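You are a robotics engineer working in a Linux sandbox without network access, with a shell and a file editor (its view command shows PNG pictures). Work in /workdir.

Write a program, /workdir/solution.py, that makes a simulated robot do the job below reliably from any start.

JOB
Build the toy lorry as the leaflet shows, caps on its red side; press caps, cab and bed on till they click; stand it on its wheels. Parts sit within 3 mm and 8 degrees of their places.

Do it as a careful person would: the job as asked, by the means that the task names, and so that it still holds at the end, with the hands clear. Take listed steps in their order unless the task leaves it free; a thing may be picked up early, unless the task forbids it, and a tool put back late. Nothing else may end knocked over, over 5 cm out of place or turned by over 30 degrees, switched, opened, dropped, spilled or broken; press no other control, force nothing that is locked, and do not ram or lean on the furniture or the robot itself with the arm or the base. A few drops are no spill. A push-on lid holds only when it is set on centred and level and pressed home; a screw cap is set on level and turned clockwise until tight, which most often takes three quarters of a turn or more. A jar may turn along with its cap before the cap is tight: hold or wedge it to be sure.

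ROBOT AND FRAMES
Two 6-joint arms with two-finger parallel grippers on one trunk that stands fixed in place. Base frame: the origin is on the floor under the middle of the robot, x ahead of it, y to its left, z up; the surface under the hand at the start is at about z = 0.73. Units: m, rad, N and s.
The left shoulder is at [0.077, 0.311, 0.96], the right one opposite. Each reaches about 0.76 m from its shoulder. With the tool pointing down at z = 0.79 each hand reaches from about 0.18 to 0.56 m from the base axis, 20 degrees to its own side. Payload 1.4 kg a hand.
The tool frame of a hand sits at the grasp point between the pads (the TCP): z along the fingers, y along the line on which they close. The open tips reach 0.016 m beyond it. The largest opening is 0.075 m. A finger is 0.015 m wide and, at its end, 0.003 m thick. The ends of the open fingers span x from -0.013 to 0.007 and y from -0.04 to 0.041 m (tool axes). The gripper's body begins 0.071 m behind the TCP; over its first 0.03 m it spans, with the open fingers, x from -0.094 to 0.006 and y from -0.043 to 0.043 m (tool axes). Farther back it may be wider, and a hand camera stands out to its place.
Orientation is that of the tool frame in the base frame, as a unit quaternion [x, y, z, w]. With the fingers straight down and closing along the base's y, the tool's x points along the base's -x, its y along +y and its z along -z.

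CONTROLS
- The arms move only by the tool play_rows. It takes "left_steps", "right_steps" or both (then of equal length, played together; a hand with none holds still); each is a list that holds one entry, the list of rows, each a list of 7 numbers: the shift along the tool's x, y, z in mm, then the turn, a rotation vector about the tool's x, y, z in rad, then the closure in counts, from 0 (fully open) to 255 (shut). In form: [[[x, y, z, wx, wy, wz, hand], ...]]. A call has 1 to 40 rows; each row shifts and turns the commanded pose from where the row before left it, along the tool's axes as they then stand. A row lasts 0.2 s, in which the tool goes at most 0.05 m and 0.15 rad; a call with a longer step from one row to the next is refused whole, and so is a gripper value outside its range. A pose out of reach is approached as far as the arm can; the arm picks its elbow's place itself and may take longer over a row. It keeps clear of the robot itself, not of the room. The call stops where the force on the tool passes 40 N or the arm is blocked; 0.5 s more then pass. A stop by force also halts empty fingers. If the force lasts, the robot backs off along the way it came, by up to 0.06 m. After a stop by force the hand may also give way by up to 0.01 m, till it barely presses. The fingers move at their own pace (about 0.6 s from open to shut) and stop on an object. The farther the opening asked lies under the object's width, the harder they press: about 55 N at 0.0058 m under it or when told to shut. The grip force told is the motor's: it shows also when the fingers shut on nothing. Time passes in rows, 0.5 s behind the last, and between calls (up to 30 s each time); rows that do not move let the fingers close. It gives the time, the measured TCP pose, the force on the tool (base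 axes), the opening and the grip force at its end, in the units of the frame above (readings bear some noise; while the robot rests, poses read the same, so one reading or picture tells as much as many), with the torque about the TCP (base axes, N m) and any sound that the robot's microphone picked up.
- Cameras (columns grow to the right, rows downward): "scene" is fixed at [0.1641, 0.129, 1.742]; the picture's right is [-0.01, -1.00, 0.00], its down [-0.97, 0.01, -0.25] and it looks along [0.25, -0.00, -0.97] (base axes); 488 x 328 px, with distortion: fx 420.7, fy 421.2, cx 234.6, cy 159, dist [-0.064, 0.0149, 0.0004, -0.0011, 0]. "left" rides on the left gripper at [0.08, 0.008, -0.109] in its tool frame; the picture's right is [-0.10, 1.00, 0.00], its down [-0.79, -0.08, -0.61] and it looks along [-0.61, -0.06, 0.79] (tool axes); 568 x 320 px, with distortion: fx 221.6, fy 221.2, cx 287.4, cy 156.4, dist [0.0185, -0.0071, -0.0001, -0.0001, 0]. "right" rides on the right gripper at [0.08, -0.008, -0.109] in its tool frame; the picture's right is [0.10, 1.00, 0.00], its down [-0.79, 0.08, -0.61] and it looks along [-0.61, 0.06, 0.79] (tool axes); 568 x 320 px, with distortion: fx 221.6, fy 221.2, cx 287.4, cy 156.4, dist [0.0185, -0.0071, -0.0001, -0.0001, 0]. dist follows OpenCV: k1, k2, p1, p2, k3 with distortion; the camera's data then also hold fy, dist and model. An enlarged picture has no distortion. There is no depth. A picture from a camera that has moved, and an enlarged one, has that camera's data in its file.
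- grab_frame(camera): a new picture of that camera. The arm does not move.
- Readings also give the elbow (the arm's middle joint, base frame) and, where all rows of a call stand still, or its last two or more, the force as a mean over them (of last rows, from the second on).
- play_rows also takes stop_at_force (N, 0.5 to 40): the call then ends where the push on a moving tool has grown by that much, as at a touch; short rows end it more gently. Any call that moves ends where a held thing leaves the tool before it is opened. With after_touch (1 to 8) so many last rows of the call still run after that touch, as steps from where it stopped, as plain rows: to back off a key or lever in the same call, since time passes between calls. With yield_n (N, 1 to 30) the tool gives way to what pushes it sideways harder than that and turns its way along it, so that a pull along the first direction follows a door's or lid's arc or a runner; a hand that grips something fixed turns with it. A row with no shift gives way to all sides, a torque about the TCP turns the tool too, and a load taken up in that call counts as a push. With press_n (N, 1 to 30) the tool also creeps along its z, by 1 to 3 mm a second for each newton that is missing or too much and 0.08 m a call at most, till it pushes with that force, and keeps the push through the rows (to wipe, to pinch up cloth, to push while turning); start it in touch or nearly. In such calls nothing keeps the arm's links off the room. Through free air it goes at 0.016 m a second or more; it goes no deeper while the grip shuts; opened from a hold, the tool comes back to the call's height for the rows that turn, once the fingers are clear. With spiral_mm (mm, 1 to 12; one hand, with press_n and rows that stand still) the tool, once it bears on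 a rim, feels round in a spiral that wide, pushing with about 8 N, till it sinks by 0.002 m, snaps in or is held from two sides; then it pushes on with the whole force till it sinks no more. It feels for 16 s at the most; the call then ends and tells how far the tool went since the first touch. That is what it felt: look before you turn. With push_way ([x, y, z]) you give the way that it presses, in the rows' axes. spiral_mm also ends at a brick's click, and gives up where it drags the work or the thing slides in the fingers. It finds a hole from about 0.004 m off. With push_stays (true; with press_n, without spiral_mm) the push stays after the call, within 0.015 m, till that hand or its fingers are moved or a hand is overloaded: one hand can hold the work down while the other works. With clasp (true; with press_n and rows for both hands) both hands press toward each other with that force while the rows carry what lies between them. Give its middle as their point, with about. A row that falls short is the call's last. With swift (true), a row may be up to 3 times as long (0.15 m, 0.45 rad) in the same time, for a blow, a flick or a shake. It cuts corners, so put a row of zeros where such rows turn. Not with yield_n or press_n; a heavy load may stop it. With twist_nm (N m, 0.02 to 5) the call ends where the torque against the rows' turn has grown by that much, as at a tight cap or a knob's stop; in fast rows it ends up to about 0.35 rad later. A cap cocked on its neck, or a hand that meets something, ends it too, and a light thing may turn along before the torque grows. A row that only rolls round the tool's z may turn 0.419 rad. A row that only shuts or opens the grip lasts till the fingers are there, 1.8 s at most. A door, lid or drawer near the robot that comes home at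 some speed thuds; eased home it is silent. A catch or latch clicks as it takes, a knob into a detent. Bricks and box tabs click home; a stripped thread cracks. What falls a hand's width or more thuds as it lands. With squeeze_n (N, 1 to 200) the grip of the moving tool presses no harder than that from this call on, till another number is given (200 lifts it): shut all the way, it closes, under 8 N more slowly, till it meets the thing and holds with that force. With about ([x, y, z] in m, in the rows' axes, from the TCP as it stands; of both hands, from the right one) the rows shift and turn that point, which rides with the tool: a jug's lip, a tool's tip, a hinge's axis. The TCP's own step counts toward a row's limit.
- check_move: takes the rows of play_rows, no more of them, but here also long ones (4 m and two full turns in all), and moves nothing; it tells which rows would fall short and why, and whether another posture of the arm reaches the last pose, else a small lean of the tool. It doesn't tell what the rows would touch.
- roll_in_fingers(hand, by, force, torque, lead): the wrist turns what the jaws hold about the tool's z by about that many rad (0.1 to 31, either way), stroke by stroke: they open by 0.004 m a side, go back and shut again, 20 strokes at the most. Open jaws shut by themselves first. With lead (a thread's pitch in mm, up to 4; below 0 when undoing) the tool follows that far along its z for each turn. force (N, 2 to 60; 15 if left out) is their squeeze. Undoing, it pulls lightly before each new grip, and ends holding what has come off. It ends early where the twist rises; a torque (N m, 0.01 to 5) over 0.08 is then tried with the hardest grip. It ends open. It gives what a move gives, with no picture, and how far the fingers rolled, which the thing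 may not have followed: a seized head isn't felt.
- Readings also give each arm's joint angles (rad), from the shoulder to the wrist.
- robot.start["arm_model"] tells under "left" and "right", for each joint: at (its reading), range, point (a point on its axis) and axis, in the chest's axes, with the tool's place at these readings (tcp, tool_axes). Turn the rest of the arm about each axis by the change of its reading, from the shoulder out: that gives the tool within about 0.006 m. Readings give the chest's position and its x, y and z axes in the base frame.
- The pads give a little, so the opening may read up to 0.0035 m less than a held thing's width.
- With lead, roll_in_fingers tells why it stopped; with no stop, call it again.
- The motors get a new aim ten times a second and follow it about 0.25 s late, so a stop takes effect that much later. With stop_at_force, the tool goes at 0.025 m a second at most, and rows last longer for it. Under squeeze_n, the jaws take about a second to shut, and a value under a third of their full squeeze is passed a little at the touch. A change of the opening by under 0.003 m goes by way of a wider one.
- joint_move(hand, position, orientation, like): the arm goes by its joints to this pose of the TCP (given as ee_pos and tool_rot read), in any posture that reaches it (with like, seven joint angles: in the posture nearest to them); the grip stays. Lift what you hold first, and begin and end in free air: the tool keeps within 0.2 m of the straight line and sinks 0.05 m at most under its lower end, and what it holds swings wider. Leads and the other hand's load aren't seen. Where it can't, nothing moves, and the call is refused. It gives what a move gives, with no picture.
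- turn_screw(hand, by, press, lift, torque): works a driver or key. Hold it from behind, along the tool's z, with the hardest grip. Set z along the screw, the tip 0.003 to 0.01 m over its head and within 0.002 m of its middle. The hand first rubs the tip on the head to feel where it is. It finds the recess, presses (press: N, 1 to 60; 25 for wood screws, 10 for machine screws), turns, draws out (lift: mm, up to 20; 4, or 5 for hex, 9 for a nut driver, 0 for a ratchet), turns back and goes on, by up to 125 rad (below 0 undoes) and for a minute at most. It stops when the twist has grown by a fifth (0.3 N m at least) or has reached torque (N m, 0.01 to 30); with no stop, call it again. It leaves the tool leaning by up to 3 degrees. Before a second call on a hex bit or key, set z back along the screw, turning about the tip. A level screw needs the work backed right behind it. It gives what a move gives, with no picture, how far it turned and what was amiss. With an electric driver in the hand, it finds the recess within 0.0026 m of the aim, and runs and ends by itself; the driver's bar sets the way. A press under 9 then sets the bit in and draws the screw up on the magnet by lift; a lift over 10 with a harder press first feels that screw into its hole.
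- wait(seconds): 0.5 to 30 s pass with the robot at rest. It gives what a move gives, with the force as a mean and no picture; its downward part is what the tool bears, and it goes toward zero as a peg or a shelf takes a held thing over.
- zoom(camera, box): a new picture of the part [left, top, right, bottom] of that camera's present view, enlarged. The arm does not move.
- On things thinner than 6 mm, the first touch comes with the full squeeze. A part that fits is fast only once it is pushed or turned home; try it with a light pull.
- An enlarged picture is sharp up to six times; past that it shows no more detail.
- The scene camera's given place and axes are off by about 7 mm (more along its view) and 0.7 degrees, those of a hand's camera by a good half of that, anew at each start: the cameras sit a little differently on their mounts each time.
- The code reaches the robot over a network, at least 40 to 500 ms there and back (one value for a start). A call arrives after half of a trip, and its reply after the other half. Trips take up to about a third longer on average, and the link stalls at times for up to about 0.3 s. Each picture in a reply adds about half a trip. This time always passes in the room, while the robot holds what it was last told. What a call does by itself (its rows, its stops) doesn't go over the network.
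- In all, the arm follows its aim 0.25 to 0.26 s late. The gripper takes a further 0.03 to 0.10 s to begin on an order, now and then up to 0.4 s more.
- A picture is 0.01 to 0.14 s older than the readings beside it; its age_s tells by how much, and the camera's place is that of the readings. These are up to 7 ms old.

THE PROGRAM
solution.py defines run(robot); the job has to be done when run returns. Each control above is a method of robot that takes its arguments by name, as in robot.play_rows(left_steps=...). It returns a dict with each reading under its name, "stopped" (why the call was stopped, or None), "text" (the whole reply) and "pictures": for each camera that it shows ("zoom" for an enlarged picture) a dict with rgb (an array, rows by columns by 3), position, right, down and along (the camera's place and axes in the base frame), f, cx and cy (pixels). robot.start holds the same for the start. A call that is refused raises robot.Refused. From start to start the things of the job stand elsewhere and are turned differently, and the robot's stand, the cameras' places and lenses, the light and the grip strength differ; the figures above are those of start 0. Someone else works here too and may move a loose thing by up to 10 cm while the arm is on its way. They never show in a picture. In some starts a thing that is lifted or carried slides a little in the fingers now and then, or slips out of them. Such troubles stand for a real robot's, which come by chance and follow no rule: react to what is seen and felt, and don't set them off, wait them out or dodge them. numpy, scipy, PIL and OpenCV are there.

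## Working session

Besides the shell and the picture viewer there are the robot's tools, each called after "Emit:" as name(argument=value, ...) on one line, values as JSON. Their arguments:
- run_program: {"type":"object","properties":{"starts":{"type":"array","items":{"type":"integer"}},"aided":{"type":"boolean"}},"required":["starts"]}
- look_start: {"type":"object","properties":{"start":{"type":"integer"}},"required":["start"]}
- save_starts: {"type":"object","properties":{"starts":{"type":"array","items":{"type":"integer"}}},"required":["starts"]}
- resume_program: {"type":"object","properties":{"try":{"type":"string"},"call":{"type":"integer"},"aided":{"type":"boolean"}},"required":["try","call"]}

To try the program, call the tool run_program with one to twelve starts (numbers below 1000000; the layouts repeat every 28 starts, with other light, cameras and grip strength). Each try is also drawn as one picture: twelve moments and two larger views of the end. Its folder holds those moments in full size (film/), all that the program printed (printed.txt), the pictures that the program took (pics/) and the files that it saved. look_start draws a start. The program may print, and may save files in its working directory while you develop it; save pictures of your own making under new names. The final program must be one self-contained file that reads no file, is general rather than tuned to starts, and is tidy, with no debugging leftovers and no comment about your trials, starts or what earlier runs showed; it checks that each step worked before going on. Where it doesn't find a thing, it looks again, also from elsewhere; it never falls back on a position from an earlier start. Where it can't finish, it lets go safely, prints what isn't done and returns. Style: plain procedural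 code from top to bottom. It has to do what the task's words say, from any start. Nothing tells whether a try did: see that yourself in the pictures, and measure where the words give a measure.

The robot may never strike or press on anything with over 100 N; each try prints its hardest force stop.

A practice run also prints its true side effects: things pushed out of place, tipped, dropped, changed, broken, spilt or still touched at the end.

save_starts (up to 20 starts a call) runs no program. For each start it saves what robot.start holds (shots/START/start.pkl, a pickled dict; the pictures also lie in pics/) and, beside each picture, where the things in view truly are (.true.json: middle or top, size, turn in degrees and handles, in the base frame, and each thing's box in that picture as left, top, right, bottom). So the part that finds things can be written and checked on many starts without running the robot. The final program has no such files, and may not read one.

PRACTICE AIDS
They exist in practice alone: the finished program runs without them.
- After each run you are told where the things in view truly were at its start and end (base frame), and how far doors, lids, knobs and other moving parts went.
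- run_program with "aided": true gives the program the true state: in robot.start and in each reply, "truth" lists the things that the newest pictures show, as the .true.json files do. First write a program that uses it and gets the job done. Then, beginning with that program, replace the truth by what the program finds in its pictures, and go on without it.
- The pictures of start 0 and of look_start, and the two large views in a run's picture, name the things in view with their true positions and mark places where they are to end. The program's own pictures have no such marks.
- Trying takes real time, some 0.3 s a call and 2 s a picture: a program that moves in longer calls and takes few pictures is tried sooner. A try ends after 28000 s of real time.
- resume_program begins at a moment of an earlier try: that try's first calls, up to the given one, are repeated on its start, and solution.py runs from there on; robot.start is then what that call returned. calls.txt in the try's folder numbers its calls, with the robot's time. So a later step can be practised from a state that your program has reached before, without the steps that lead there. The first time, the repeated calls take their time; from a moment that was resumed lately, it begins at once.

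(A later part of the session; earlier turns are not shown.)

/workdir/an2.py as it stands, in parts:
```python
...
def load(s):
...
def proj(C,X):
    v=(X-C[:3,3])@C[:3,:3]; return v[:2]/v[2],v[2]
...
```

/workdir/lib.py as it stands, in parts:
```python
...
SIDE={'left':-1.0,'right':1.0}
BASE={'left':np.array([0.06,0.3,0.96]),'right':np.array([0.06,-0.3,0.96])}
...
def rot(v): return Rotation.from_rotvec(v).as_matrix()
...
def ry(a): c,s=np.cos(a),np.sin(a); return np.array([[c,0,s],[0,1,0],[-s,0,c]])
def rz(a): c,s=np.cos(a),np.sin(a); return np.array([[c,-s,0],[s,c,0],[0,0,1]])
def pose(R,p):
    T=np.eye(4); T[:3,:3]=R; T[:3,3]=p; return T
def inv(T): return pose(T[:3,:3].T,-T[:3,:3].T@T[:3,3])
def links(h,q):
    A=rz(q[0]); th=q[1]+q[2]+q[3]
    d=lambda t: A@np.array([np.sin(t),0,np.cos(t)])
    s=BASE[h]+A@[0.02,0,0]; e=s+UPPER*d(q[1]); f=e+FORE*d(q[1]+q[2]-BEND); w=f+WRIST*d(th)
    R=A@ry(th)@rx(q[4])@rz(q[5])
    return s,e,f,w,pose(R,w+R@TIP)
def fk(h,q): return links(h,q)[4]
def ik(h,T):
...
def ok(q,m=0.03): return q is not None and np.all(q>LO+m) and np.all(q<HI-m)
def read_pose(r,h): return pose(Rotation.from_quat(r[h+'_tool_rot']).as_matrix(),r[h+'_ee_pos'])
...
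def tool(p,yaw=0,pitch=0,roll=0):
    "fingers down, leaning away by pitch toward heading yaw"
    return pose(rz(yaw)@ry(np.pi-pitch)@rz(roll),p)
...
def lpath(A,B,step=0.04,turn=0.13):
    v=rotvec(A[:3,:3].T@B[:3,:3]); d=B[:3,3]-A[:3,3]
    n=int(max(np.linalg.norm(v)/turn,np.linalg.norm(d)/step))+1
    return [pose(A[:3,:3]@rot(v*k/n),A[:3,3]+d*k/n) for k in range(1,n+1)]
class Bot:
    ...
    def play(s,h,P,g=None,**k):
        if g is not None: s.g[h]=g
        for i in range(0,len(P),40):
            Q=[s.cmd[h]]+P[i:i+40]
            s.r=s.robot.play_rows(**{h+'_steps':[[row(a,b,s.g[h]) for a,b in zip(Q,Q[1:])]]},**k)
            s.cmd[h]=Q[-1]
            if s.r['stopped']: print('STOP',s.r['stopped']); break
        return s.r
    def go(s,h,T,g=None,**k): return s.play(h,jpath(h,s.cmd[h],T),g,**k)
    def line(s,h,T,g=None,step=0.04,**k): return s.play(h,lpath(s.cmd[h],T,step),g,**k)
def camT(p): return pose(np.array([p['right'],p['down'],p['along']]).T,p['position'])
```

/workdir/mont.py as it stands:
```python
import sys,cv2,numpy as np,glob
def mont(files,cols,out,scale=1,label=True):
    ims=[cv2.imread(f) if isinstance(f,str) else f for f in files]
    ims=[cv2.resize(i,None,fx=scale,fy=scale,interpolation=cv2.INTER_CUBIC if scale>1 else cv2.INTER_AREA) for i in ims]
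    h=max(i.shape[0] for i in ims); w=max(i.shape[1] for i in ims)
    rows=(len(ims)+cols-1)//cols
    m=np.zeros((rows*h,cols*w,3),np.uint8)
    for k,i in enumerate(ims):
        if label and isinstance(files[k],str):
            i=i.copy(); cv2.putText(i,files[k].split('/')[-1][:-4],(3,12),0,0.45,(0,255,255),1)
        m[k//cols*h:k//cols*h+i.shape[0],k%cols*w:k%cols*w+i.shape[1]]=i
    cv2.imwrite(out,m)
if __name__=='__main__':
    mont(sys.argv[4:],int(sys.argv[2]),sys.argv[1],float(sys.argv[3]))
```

```bash
cd /workdir; cat > an3.py <<'E'
from an2 import *
import an2
def grav(h,q):
    s,e,f,w,T=links(h,q); R=T[:3,:3]
    A=rz(q[0]); ay=A[:,1]; a5=(A@ry(q[1]+q[2]+q[3]))[:,0]; a6=R[:,2]
    g=np.array([0,0,-9.81])
    ms=[(1.3,(s+e)/2,1),(1.0,(e+f)/2,2),(0.45,f*0.4+w*0.6,3),(0.4,w+R@[0,0,0.01],4),(0.6,w+R@[0.005,0,0.08],5)]
    tq=np.zeros(6)
    for j,(p,a) in enumerate([(s,ay*0),(s,ay),(e,ay),(f,ay),(w,a5),(w,a6)]):
        tq[j]=sum(a@np.cross(c-p,m*g) for m,c,k in ms if k>=j)
    return tq
def feats(l):
    h=l['h']; qc=ik(h,l['cmd'])
    l['g']=grav(h,l['q']); l['d']=np.tanh((qc-ik(h,l['path'][0]))/0.02); l['lag']=qc-l['q']
def cam2(l,x,mode):
    q=l['q']+x[:6]; h=l['h']
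    if 'g' in mode: q=q+x[12:18]*l['g']
    if 'd' in mode: q=q+x[18:24]*l['d']
    if 's' in mode: q=q+x[24:30]*np.tanh(l['g']/0.1)
    if 'k' in mode: q=q+x[30:36]*(l['q']-[0,0.5,1.6,1,0,0])
    return fk(h,q)@pose(rot(x[6:9]),x[9:12])@inv(l['T'])@l['C']
for s in [4,5,12]:
    log,pts=load(s)
    for h in SIDE:
        L=[l for l in log if l['h']==h]
        for l in L: feats(l)
        x=np.zeros(36)
        for mode,gate in [('',0.12),('',0.06),('',0.03),('g',0.02),('gd',0.02),('gds',0.02),('gdsk',0.02)]:
            M=[]
            for l in L:
                C=cam2(l,x,mode); l['m']=[]
                for kind,X in pts:
                    u,z=proj(C,X)
                    if z<0.05: continue
                    c=[(np.linalg.norm(u-b[1]),b[1]) for b in l['b'] if b[0]==kind]
                    if c:
                        d,b=min(c,key=lambda t:t[0])
                        if d<gate: M.append((l,X,b))
            def res(x):
                Cs={id(l):cam2(l,x,mode) for l in L}
                return np.r_[np.concatenate([(proj(Cs[id(l)],X)[0]-b)*221/0.4 for l,X,b in M]),x[:6]/0.04,x[6:9]/0.02,x[9:12]/0.005,x[12:18]/[1,.005,.005,.02,.02,.02],x[18:30]/0.005,x[30:]/0.01]
            o=least_squares(res,x,loss='soft_l1'); x=o.x
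            e=o.fun[:-36]*0.4
            if gate<0.04: print(s,h,mode,len(M),'rms %.2f med %.2f'%(e.std(),np.median(abs(e))),end=' | ')
        print('\n  off',np.degrees(x[:6]).round(2),'cam',np.degrees(x[6:9]).round(2),(x[9:12]*1000).round(1),'\n  g mrad/Nm',(x[12:18]*1000).round(1),'d',(x[18:24]*1000).round(1),'s',(x[24:30]*1000).round(1),'k',(x[30:]*1000).round(1))
E
time python3 an3.py
```

```text
4 left  97 rms 1.09 med 0.66 | 4 left g 95 rms 0.91 med 0.49 | 4 left gd 97 rms 0.92 med 0.42 | 4 left gds 96 rms 0.84 med 0.40 | 4 left gdsk 96 rms 0.69 med 0.40 | 
  off [-0.6  -2.55  1.77 -2.67 -2.03 -1.96] cam [-0.36 -0.26 -0.23] [ 2.2 -5.4 -1.2] 
  g mrad/Nm [ 0.   3.4 -1.9  9.2 15.4  8.8] d [-2.4 -1.4 -0.3  0.2 -1.  -0.7] s [-0.  -0.5  0.4  0.3  3.2 25.2] k [ 9.6  0.9  9.   6.6 12.2  2.9]
4 right  77 rms 1.97 med 1.11 | 4 right g 69 rms 1.54 med 0.86 | 4 right gd 71 rms 1.30 med 0.68 | 4 right gds 71 rms 1.32 med 0.65 | 4 right gdsk 71 rms 1.25 med 0.61 | 
  off [-1.51  5.88 -4.13  4.5  -1.22 -2.74] cam [-0.88 -0.16 -0.43] [-0.5 -0.9 -6.3] 
  g mrad/Nm [ 0.  -3.   1.1 22.6 -2.5 -0.1] d [-1.9 -1.4  0.4  3.3  1.  -1.2] s [-0.   0.6 -0.5  5.4  2.  -0. ] k [-15.3   0.2 -10.8  -1.1   6.1  -0.9]
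5 left  94 rms 1.12 med 0.66 | 5 left g 93 rms 0.78 med 0.41 | 5 left gd 94 rms 0.79 med 0.39 | 5 left gds 94 rms 0.76 med 0.39 | 5 left gdsk 94 rms 0.56 med 0.25 | 
  off [ 0.22 -3.28  1.66 -2.54  0.72  0.5 ] cam [-0.37 -0.26  0.15] [ 3.5 -0.7 -1. ] 
  g mrad/Nm [ 0.   4.2 -0.1  6.5 33.4  9. ] d [-2.1 -0.3 -0.3 -0.3 -1.  -0.4] s [ 0.  -0.5  0.4  0.7 -1.2 45.4] k [12.6 -1.6  7.1  3.7  5.9  6. ]
5 right  87 rms 1.00 med 0.48 | 5 right g 86 rms 0.90 med 0.49 | 5 right gd 85 rms 0.63 med 0.30 | 5 right gds 87 rms 0.69 med 0.30 | 5 right gdsk 87 rms 0.63 med 0.30 | 
  off [ 0.04  2.78 -2.07  2.5   0.77 -0.8 ] cam [-0.1   0.07 -0.18] [ 10.7  -0.3 -11.7] 
  g mrad/Nm [ 0.  -1.1 -1.2  8.3  7.8 -0.1] d [-2.7 -0.6 -0.2 -0.  -1.4 -0.9] s [-0.   0.5 -0.4  1.4  0.5 -0. ] k [-7.  -0.5 -3.1 -2.7  2.4 -0.3]
12 left  58 rms 1.72 med 1.03 | 12 left g 56 rms 1.43 med 0.75 | 12 left gd 56 rms 1.19 med 0.79 | 12 left gds 56 rms 1.18 med 0.74 | 12 left gdsk 56 rms 0.71 med 0.35 | 
  off [-1.3   2.69 -4.4   3.94 -3.01 -0.92] cam [-0.07 -0.26 -0.07] [ 1.  -4.9  3.7] 
  g mrad/Nm [-0.  -3.   5.8  1.4  7.4 -0.1] d [-1.9 -0.   0.7 -0.8 -0.4 -3. ] s [-0.   0.5 -0.6 -0.5  1.4 -0. ] k [-31.5 -13.1 -22.6 -28.2 -16.5 -14.7]
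12 right  55 rms 0.69 med 0.41 | 12 right g 55 rms 0.68 med 0.41 | 12 right gd 55 rms 0.27 med 0.18 | 12 right gds 55 rms 0.27 med 0.17 | 12 right gdsk 55 rms 0.25 med 0.14 | 
  off [ 0.98 -0.32 -0.1  -0.52  2.05 -1.86] cam [ 0.2  -0.43 -0.53] [-0.4  3.8 -0. ] 
  g mrad/Nm [ 0.   0.6 -0.1  6.4  3.1 -0.1] d [-3.2  0.6  0.5  0.2 -1.7  0.1] s [-0.  -0.1 -0.   0.8  1.5 -0.1] k [-3.7 -0.   0.4 -4.5 -1.5 -2.1]
real	0m25.812s
user	0m25.340s
sys	0m0.909s
```

```bash
cd /workdir; cat >> lib.py <<'E'
def proj_px(p,X):
    C=camT(p); v=(np.asarray(X)-C[:3,3])@C[:3,:3]
    return np.array([p['f']*v[...,0]/v[...,2]+p['cx'],p.get('fy',p['f'])*v[...,1]/v[...,2]+p['cy']]).T
E
cat > solution.py <<'E'
import sys; sys.path.append('/workdir')
from lib import *
def run(robot):
    b=Bot(robot); log=[]
    sc=robot.start['pictures']['scene']
    def z(cam,u,w):
        r=robot.zoom(camera=cam,box=[float(u[0]-w),float(u[1]-w*.56),float(u[0]+w),float(u[1]+w*.56)])
        log.append(dict(r=b.r,pic=r['pictures']['zoom']))
    p=np.array([0.35,-0.3,0.97]); d=p-sc['position']; az=np.arctan2(d[1],d[0])
    for yaw in [az-np.pi/2,az]:
        for g in [0,255]:
            T=tool(p,yaw); b.go('right',T,g); b.play('right',[T]*4)
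            z('scene',proj_px(sc,p+[0,0,0.085]),130)
            z('scene',proj_px(sc,p+[0,0,0.025]),70)
    b.go('right',tool(p,0),255); b.play('right',[tool(p,0)]*2)
    z('right',[284,160],284); z('right',[284,145],48)
    for g in [200,128,0]:
        b.play('right',[tool(p,0)]*4,g); z('right',[284,160],130)
    pickle.dump(log,open('log.pkl','wb'))
E
```

```text
(no output)
```

Emit:
run_program(starts=[4])

```text
start 4: the program crashed; ended at 3 s after 3 calls; force stops 0; side effects: none; picture: runs/006_start4/film.png
truly, at the start (base frame, m): lorry chassis middle [0.322, -0.036, 0.742], turned -116.0 degrees; steel axle middle [0.55, 0.015, 0.799], turned -90.0 degrees; toy wheel middle [0.494, 0.093, 0.737], turned 84.0 degrees; short spacer middle [0.459, 0.018, 0.737], turned 36.0 degrees; toy wheel middle [0.427, 0.342, 0.737], turned 103.0 degrees; short spacer middle [0.6, 0.176, 0.737], turned -134.0 degrees; steel axle middle [0.55, -0.095, 0.799], turned -90.0 degrees; toy wheel middle [0.329, 0.137, 0.737], turned 15.0 degrees; short spacer middle [0.42, 0.201, 0.737], turned -98.0 degrees; toy wheel middle [0.557, 0.277, 0.737], turned 12.0 degrees; short spacer middle [0.411, -0.081, 0.737], turned -113.0 degrees; red cap middle [0.455, -0.266, 0.737], turned 148.0 degrees; red cap middle [0.338, -0.197, 0.737], turned -125.0 degrees; lorry cab middle [0.415, -0.193, 0.755], turned -15.0 degrees; load bed middle [0.561, -0.284, 0.744], turned 62.0 degrees
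truly, at the end (base frame, m): lorry chassis middle [0.322, -0.036, 0.742], turned -116.0 degrees; steel axle middle [0.55, 0.015, 0.799], turned -90.0 degrees; toy wheel middle [0.494, 0.093, 0.737], turned 84.0 degrees; short spacer middle [0.459, 0.018, 0.737], turned 36.0 degrees; toy wheel middle [0.427, 0.342, 0.737], turned 103.0 degrees; short spacer middle [0.6, 0.176, 0.737], turned -134.0 degrees; steel axle middle [0.55, -0.095, 0.799], turned -90.0 degrees; toy wheel middle [0.329, 0.137, 0.737], turned 15.0 degrees; short spacer middle [0.42, 0.201, 0.737], turned -98.0 degrees; toy wheel middle [0.557, 0.277, 0.737], turned 12.0 degrees; short spacer middle [0.411, -0.081, 0.737], turned -113.0 degrees; red cap middle [0.455, -0.266, 0.737], turned 148.0 degrees; red cap middle [0.338, -0.197, 0.737], turned -125.0 degrees; lorry cab middle [0.415, -0.193, 0.755], turned -15.0 degrees; load bed middle [0.561, -0.284, 0.744], turned 62.0 degrees
Traceback (most recent call last):
  File "solution.py", line 13, in run
    z('scene',proj_px(sc,p+[0,0,0.085]),130)
    ~^^^^^^^^^^^^^^^^^^^^^^^^^^^^^^^^^^^^^^^
  File "solution.py", line 7, in z
    r=robot.zoom(camera=cam,box=[float(u[0]-w),float(u[1]-w*.56),float(u[0]+w),float(u[1]+w*.56)])
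Refused: -6.292551789901523 is not a number from 0 to 328
```

```bash
cd /workdir; python3 - <<'E'
from lib import *
from mont import mont
log=pickle.load(open('runs/006_start4/log.pkl','rb'))
ims=[]
for l in log[:8]:
    p=l['pic']; im=np.clip(255*(p['rgb'][:,:,::-1]/255.)**0.55,0,255).astype(np.uint8); im=cv2.resize(im,None,fx=1.7,fy=1.7,interpolation=cv2.INTER_CUBIC)
    T=read_pose(l['r'],'right'); print(p['f'],np.linalg.norm(T[:3,3]-p['position']), 1000*np.linalg.norm(T[:3,3]-p['position'])/p['f']/1.7,'mm/px',l['r']['right_width'])
    u=proj_px(p,T[:3,3])*1.7; cv2.drawMarker(im,tuple(int(x) for x in u),(0,0,255),0,10)
    ims.append(im)
mont([ims[i] for i in [0,3,4,5,6,7]],2,'v/m.png')
mont([np.clip(255*(l['pic']['rgb'][:,:,::-1]/255.)**0.6,0,255).astype(np.uint8) for l in log[8:]],3,'v/m2.png')
print([l['r']['right_width'] for l in log[8:]])
E
```

```text
Traceback (most recent call last):
  File "<stdin>", line 3, in <module>
FileNotFoundError: [Errno 2] No such file or directory: 'runs/006_start4/log.pkl'
```

View /workdir/v/m.png

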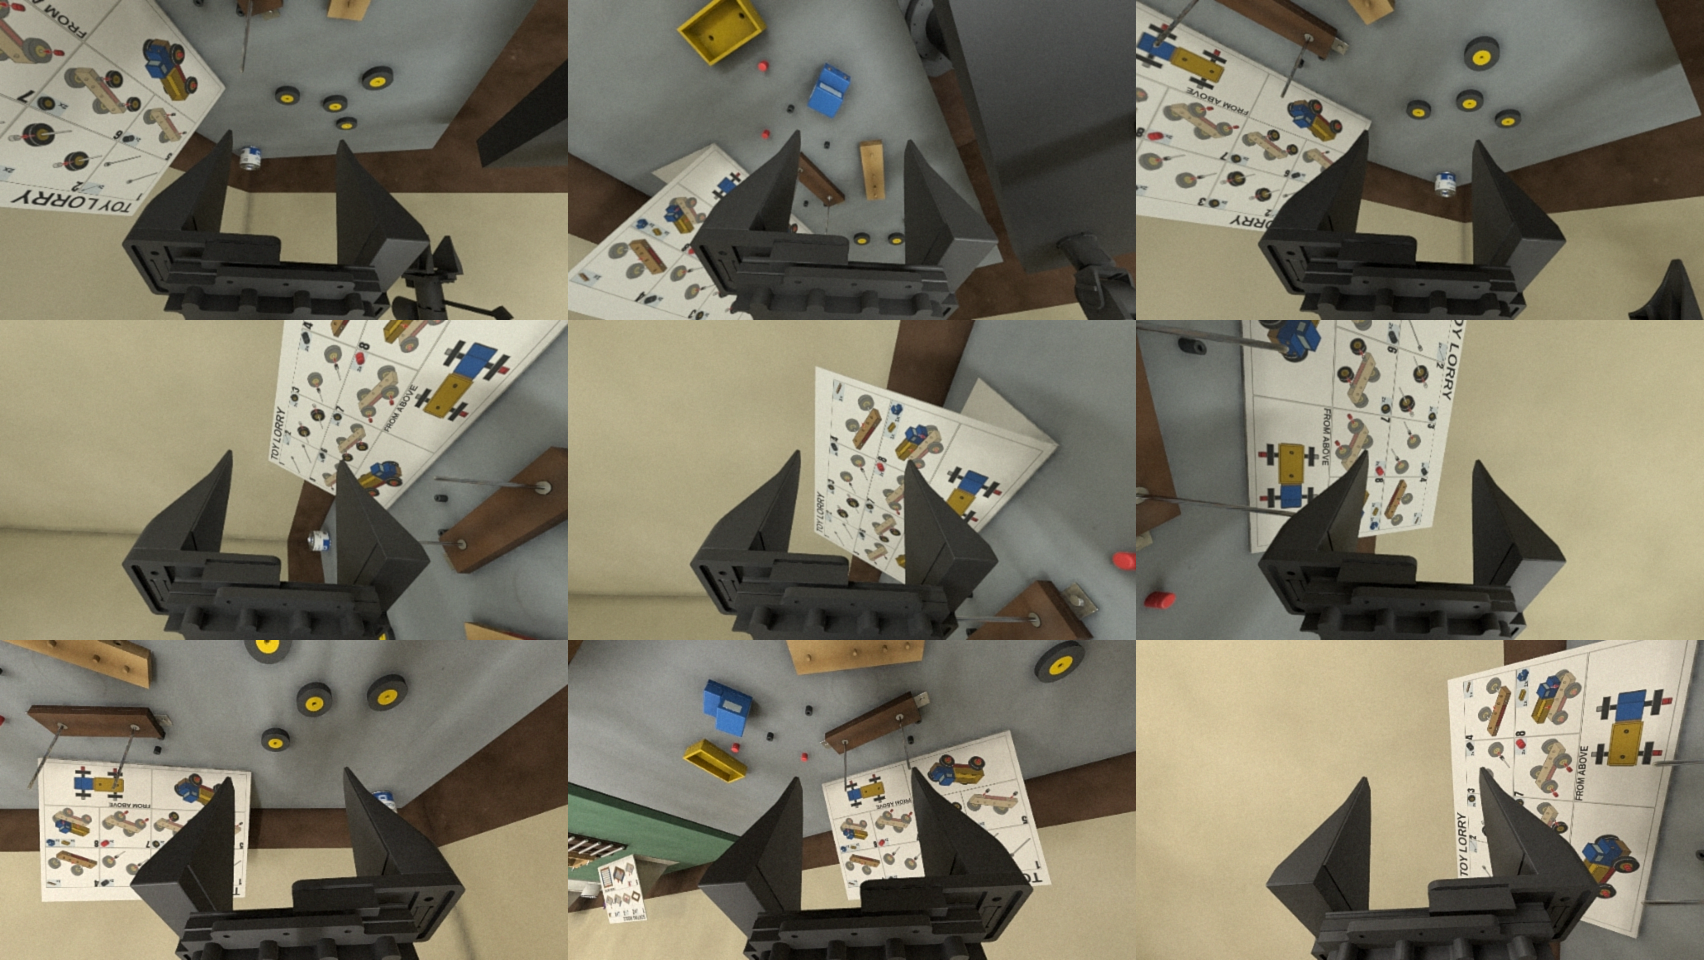

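View /workdir/v/m2.png

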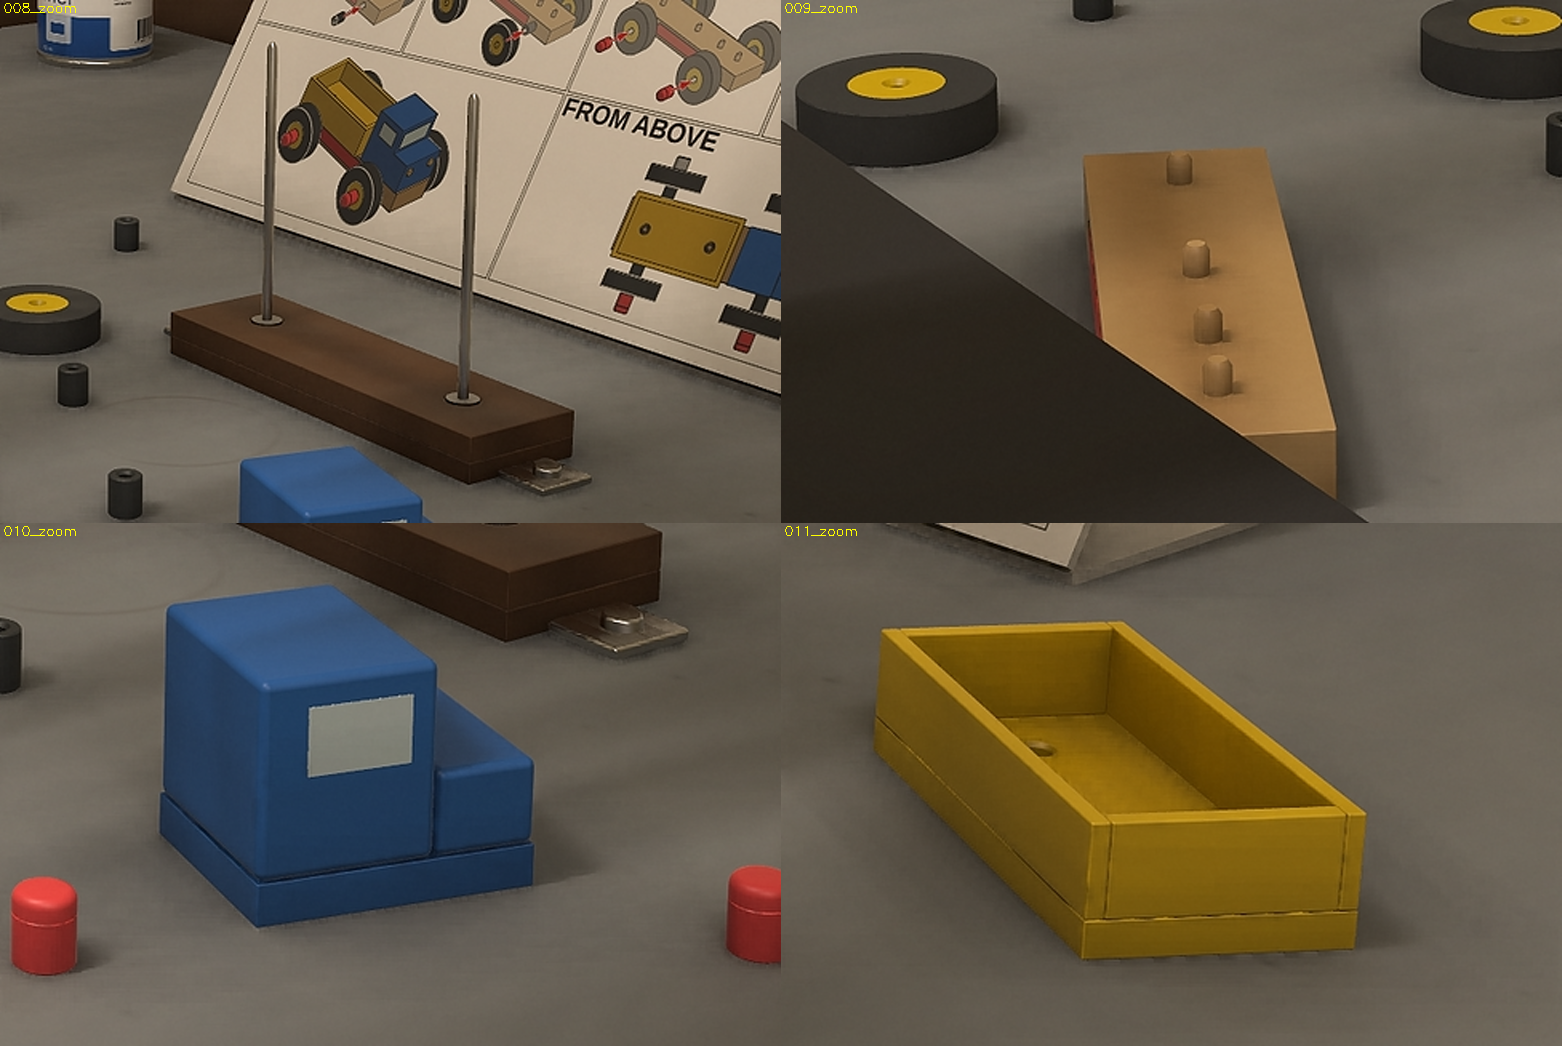

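```bash
cd /workdir; rm v/*; python3 - <<'E'
s=open('solution.py').read()
s=s.replace("box=[float(u[0]-w),float(u[1]-w*.56),float(u[0]+w),float(u[1]+w*.56)]","box=[float(max(0,u[0]-w)),float(max(0,u[1]-w*.56)),float(u[0]+w),float(min(320,u[1]+w*.56))]").replace("0.35,-0.3,0.97","0.35,-0.3,0.93")
open('solution.py','w').write(s)
E
```

```text
(no output)
```

Emit:
run_program(starts=[4])

```text
start 4: the program ran to its end; ended at 24 s after 26 calls; force stops 0; side effects: none; picture: runs/007_start4/film.png
truly, at the start (base frame, m): lorry chassis middle [0.322, -0.036, 0.742], turned -116.0 degrees; steel axle middle [0.55, 0.015, 0.799], turned -90.0 degrees; toy wheel middle [0.494, 0.093, 0.737], turned 84.0 degrees; short spacer middle [0.459, 0.018, 0.737], turned 36.0 degrees; toy wheel middle [0.427, 0.342, 0.737], turned 103.0 degrees; short spacer middle [0.6, 0.176, 0.737], turned -134.0 degrees; steel axle middle [0.55, -0.095, 0.799], turned -90.0 degrees; toy wheel middle [0.329, 0.137, 0.737], turned 15.0 degrees; short spacer middle [0.42, 0.201, 0.737], turned -98.0 degrees; toy wheel middle [0.557, 0.277, 0.737], turned 12.0 degrees; short spacer middle [0.411, -0.081, 0.737], turned -113.0 degrees; red cap middle [0.455, -0.266, 0.737], turned 148.0 degrees; red cap middle [0.338, -0.197, 0.737], turned -125.0 degrees; lorry cab middle [0.415, -0.193, 0.755], turned -15.0 degrees; load bed middle [0.561, -0.284, 0.744], turned 62.0 degrees
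truly, at the end (base frame, m): lorry chassis middle [0.322, -0.036, 0.742], turned -116.0 degrees; steel axle middle [0.55, 0.015, 0.799], turned -90.0 degrees; toy wheel middle [0.494, 0.093, 0.737], turned 84.0 degrees; short spacer middle [0.459, 0.018, 0.737], turned 36.0 degrees; toy wheel middle [0.427, 0.342, 0.737], turned 103.0 degrees; short spacer middle [0.6, 0.176, 0.737], turned -134.0 degrees; steel axle middle [0.55, -0.095, 0.799], turned -90.0 degrees; toy wheel middle [0.329, 0.137, 0.737], turned 15.0 degrees; short spacer middle [0.42, 0.201, 0.737], turned -98.0 degrees; toy wheel middle [0.557, 0.277, 0.737], turned 12.0 degrees; short spacer middle [0.411, -0.081, 0.737], turned -113.0 degrees; red cap middle [0.455, -0.266, 0.737], turned 148.0 degrees; red cap middle [0.338, -0.197, 0.737], turned -125.0 degrees; lorry cab middle [0.415, -0.193, 0.755], turned -15.0 degrees; load bed middle [0.561, -0.284, 0.744], turned 62.0 degrees
```

```bash
cd /workdir; python3 - <<'E'
from lib import *
from mont import mont
log=pickle.load(open('runs/007_start4/log.pkl','rb'))
ims=[]
for l in log[:8]:
    p=l['pic']; im=np.clip(255*(p['rgb'][:,:,::-1]/255.)**0.55,0,255).astype(np.uint8); im=cv2.resize(im,None,fx=1.5,fy=1.5,interpolation=cv2.INTER_CUBIC)
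    T=read_pose(l['r'],'right'); print(p['f'],np.linalg.norm(T[:3,3]-p['position']), 1000*np.linalg.norm(T[:3,3]-p['position'])/p['f']/1.5,'mm/px',l['r']['right_width'])
    u=proj_px(p,T[:3,3])*1.5; cv2.drawMarker(im,tuple(int(x) for x in u),(0,0,255),0,10)
    ims.append(im)
mont([ims[i] for i in [0,3,4,5,6,7]],2,'v/m.png')
mont([np.clip(255*(l['pic']['rgb'][:,:,::-1]/255.)**0.6,0,255).astype(np.uint8) for l in log[8:12]],2,'v/m2.png')
print([l['r']['right_width'] for l in log[8:]])
E
```

```text
786.7 0.5896230151545986 0.4996593493111296 mm/px 0.075
1473.8 0.5896230151545986 0.26671326509910825 mm/px 0.075
786.7 0.5896164600823148 0.499653794400504 mm/px 0.0
1473.8 0.5896164600823148 0.2667102999422422 mm/px 0.0
786.7 0.5896627256322041 0.4996930008323411 mm/px 0.075
1473.8 0.5896627256322041 0.26673122795141996 mm/px 0.075
786.7 0.5887931555308706 0.498956108241914 mm/px 0.0
1473.8 0.5887931555308706 0.2663378819065774 mm/px 0.0
[0.0, 0.0, 0.016, 0.037, 0.075]
```

View /workdir/v/m.png

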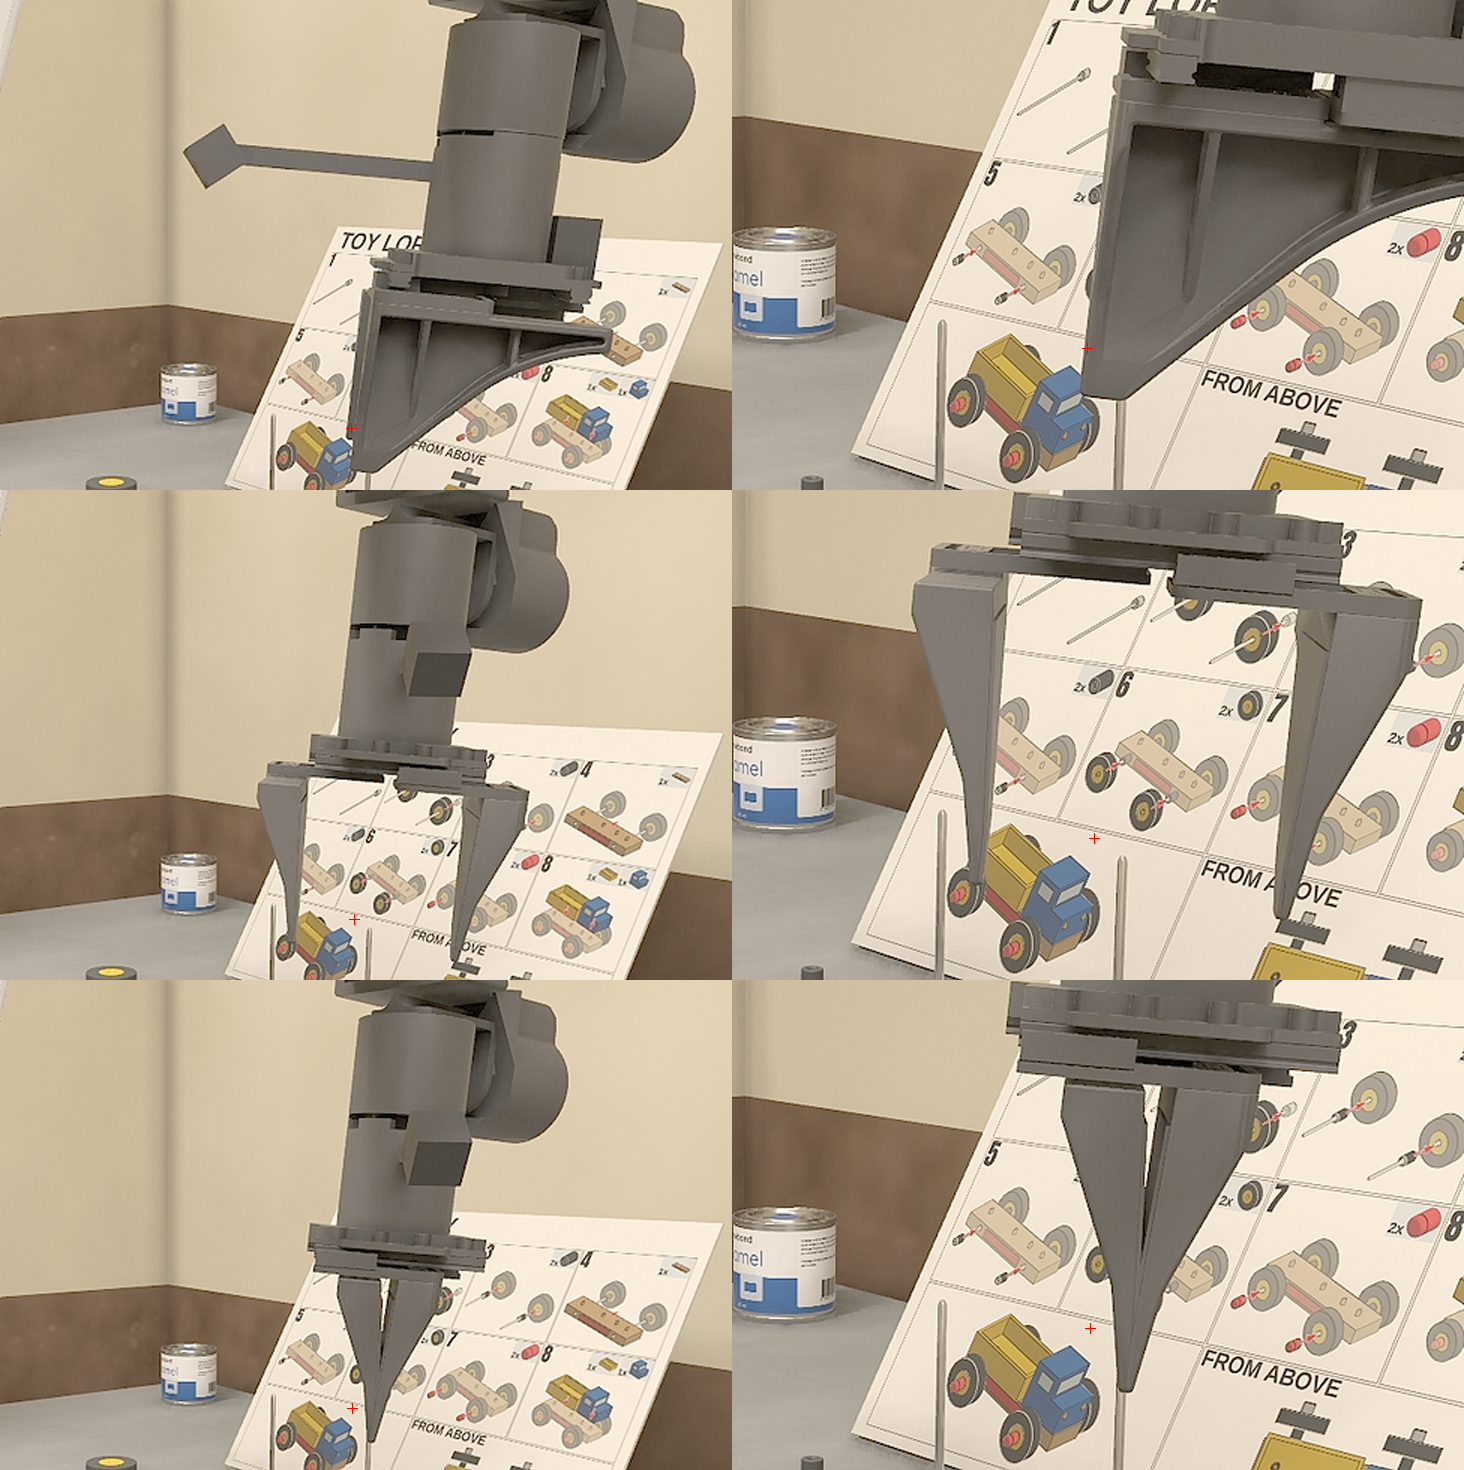

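View /workdir/v/m2.png

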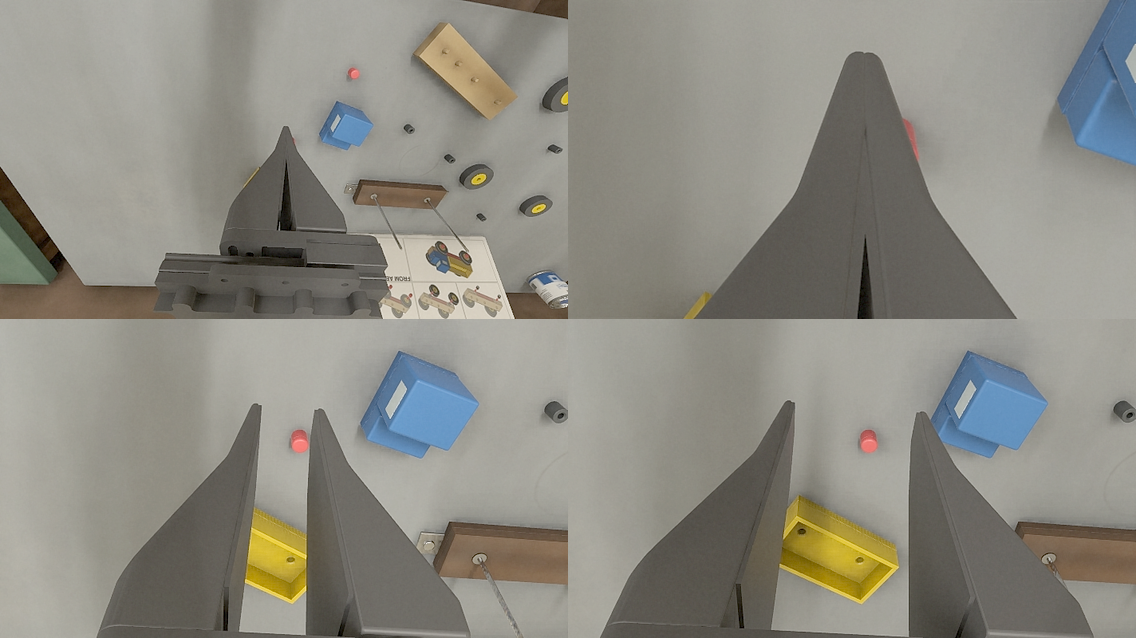

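```bash
cd /workdir
cat > solution.py <<'E'
import sys; sys.path.append('/workdir')
from lib import *
def run(robot):
    b=Bot(robot); log=[]
    things={tuple(t['centre']):t for t in robot.start['truth']}
    b.go('left',tool([0.25,0.5,1.02],0.8)); b.go('right',tool([0.25,-0.5,1.02],-0.8))
    for t in robot.grab_frame(camera='scene')['truth']: things[tuple(t['centre'])]=t
    cnt={}
    for h in ['right','left']:
        s=SIDE[h]
        for t in things.values():
            c=np.array(t['centre']); n=t['name']
            if (c[1]>0.02)!=(h=='left') or n in('leaflet','small enamel tin'): continue
            if cnt.get((h,n),0)>=1: continue
            cnt[h,n]=1
            az=np.arctan2(*(c-BASE[h])[1::-1])
            for dy,pitch,dz in [(0,0.0,0.05),(0.9,0.0,0.05),(-0.9,-0.2,0.05),(0,0.6,0.05)]:
                top=t['foot_top_z'][1]
                T=tool([c[0],c[1],top+dz],az+dy,pitch); U=T.copy(); U[2,3]=0.95
                if not ok(ik(h,T)) or not ok(ik(h,U)): continue
                pts=np.array([[0,0,0.016],[0.09,0,-0.12],[-0.1,0.05,-0.055],[-0.1,-0.05,-0.055],[0,0.05,-0.05],[0,-0.05,-0.05],[0.04,0,-0.12]])@T[:3,:3].T+T[:3,3]
                ax=[a['centre'] for a in things.values() if a['name']=='steel axle']
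                if n!='steel axle' and min(np.linalg.norm(pts[:,:2]-a[:2],axis=1).min() for a in ax)<0.06: continue
                if pts[:,0].max()>ax[0][0]+0.13: continue
                b.go(h,U); b.play(h,lpath(U,T)+[T]*2)
                r=b.r
                f=robot.grab_frame(camera=h); p=f['pictures'][h]
                v=np.array([c[0],c[1],top-0.005]); u=proj_px(p,v)
                w=max(60,0.75*max(t['size'][:2])*221/0.17*1.6+25) if n!='steel axle' else 130
                z=robot.zoom(camera=h,box=[float(max(0,u[0]-w)),float(max(0,u[1]-w*.56)),float(min(568,u[0]+w)),float(min(320,u[1]+w*.56))])
                log.append(dict(h=h,name=n,thing=t,cmd=T,r={k:v for k,v in r.items() if k not in('text','truth')},pic=p,zoom=z['pictures']['zoom'],truth=f['truth']))
                b.line(h,U)
        b.go(h,tool([0.25,-s*0.5,1.02],-s*0.8))
    pickle.dump(log,open('log.pkl','wb'))
    print([(i,l['name']) for i,l in enumerate(log)])
E
```

```text
(no output)
```

Emit:
run_program(starts=[4,1], aided=true)

```text
start 4: the program ran to its end; ended at 72 s after 55 calls; force stops 0; side effects: none; picture: runs/008_start4/film.png
truly, at the start (base frame, m): lorry chassis middle [0.322, -0.036, 0.742], turned -116.0 degrees; steel axle middle [0.55, 0.015, 0.799], turned -90.0 degrees; toy wheel middle [0.494, 0.093, 0.737], turned 84.0 degrees; short spacer middle [0.459, 0.018, 0.737], turned 36.0 degrees; toy wheel middle [0.427, 0.342, 0.737], turned 103.0 degrees; short spacer middle [0.6, 0.176, 0.737], turned -134.0 degrees; steel axle middle [0.55, -0.095, 0.799], turned -90.0 degrees; toy wheel middle [0.329, 0.137, 0.737], turned 15.0 degrees; short spacer middle [0.42, 0.201, 0.737], turned -98.0 degrees; toy wheel middle [0.557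, 0.277, 0.737], turned 12.0 degrees; short spacer middle [0.411, -0.081, 0.737], turned -113.0 degrees; red cap middle [0.455, -0.266, 0.737], turned 148.0 degrees; red cap middle [0.338, -0.197, 0.737], turned -125.0 degrees; lorry cab middle [0.415, -0.193, 0.755], turned -15.0 degrees; load bed middle [0.561, -0.284, 0.744], turned 62.0 degrees
truly, at the end (base frame, m): lorry chassis middle [0.322, -0.036, 0.742], turned -116.0 degrees; steel axle middle [0.55, 0.015, 0.799], turned -90.0 degrees; toy wheel middle [0.494, 0.093, 0.737], turned 84.0 degrees; short spacer middle [0.459, 0.018, 0.737], turned 36.0 degrees; toy wheel middle [0.427, 0.342, 0.737], turned 103.0 degrees; short spacer middle [0.6, 0.176, 0.737], turned -134.0 degrees; steel axle middle [0.55, -0.095, 0.799], turned -90.0 degrees; toy wheel middle [0.329, 0.137, 0.737], turned 15.0 degrees; short spacer middle [0.42, 0.201, 0.737], turned -98.0 degrees; toy wheel middle [0.557, 0.277, 0.737], turned 12.0 degrees; short spacer middle [0.411, -0.081, 0.737], turned -113.0 degrees; red cap middle [0.455, -0.266, 0.737], turned 148.0 degrees; red cap middle [0.338, -0.197, 0.737], turned -125.0 degrees; lorry cab middle [0.415, -0.193, 0.755], turned -15.0 degrees; load bed middle [0.561, -0.284, 0.744], turned 62.0 degrees
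[(0, 'lorry chassis'), (1, 'lorry chassis'), (2, 'lorry chassis'), (3, 'steel axle'), (4, 'red cap'), (5, 'red cap'), (6, 'red cap'), (7, 'lorry cab'), (8, 'load bed'), (9, 'short spacer')]

start 1: the program ran to its end; ended at 164 s after 130 calls; force stops 0; side effects: none; picture: runs/008_start1/film.png
truly, at the start (base frame, m): lorry chassis middle [0.284, -0.062, 0.742], turned -48.0 degrees; steel axle middle [0.45, 0.165, 0.799], turned -90.0 degrees; toy wheel middle [0.323, 0.34, 0.737], turned 83.0 degrees; short spacer middle [0.338, 0.277, 0.737], turned 94.0 degrees; toy wheel middle [0.267, 0.232, 0.737], turned 114.0 degrees; short spacer middle [0.417, 0.281, 0.737], turned 154.0 degrees; steel axle middle [0.45, 0.055, 0.799], turned -90.0 degrees; toy wheel middle [0.394, 0.112, 0.737], turned 17.0 degrees; short spacer middle [0.175, 0.348, 0.737], turned -147.0 degrees; toy wheel middle [0.487, 0.466, 0.737], turned 55.0 degrees; red cap middle [0.28, 0.162, 0.737], turned 40.0 degrees; red cap middle [0.361, -0.299, 0.737], turned -85.0 degrees; lorry cab middle [0.465, -0.188, 0.755], turned -94.0 degrees; load bed middle [0.227, -0.318, 0.744], turned -22.0 degrees
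truly, at the end (base frame, m): lorry chassis middle [0.284, -0.062, 0.742], turned -48.0 degrees; steel axle middle [0.45, 0.165, 0.799], turned -90.0 degrees; short spacer middle [0.338, 0.277, 0.737], turned 94.0 degrees; toy wheel middle [0.267, 0.232, 0.737], turned 114.0 degrees; short spacer middle [0.417, 0.281, 0.737], turned 154.0 degrees; steel axle middle [0.45, 0.055, 0.799], turned -90.0 degrees; toy wheel middle [0.394, 0.112, 0.737], turned 17.0 degrees; toy wheel middle [0.487, 0.466, 0.737], turned 55.0 degrees; short spacer middle [0.583, 0.19, 0.737], turned 36.0 degrees; red cap middle [0.28, 0.162, 0.737], turned 40.0 degrees; red cap middle [0.361, -0.299, 0.737], turned -85.0 degrees; lorry cab middle [0.465, -0.188, 0.755], turned -94.0 degrees; load bed middle [0.227, -0.318, 0.744], turned -22.0 degrees
[(0, 'lorry chassis'), (1, 'lorry chassis'), (2, 'lorry chassis'), (3, 'lorry chassis'), (4, 'red cap'), (5, 'red cap'), (6, 'red cap'), (7, 'red cap'), (8, 'lorry cab'), (9, 'lorry cab'), (10, 'load bed'), (11, 'load bed'), (12, 'load bed'), (13, 'steel axle'), (14, 'steel axle'), (15, 'toy wheel'), (16, 'toy wheel'), (17, 'toy wheel'), (18, 'toy wheel'), (19, 'short spacer'), (20, 'short spacer'), (21, 'red cap'), (22, 'red cap'), (23, 'red cap'), (24, 'red cap')]
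```

```bash
cd /workdir; python3 - <<'E'
from lib import *
from mont import mont
log=pickle.load(open('runs/008_start1/log.pkl','rb'))
mont([log[i]['zoom']['rgb'][:,:,::-1] for i in [0,1,3,4,7,8,9,10,13,14,15,19]],3,'v/m.png')
print([round(l['zoom']['f']) for l in log])
E
```

```text
[223, 224, 223, 224, 1050, 1051, 1050, 1052, 533, 533, 351, 351, 350, 487, 487, 595, 595, 595, 596, 1050, 1051, 1050, 1051, 1051, 1053]
```

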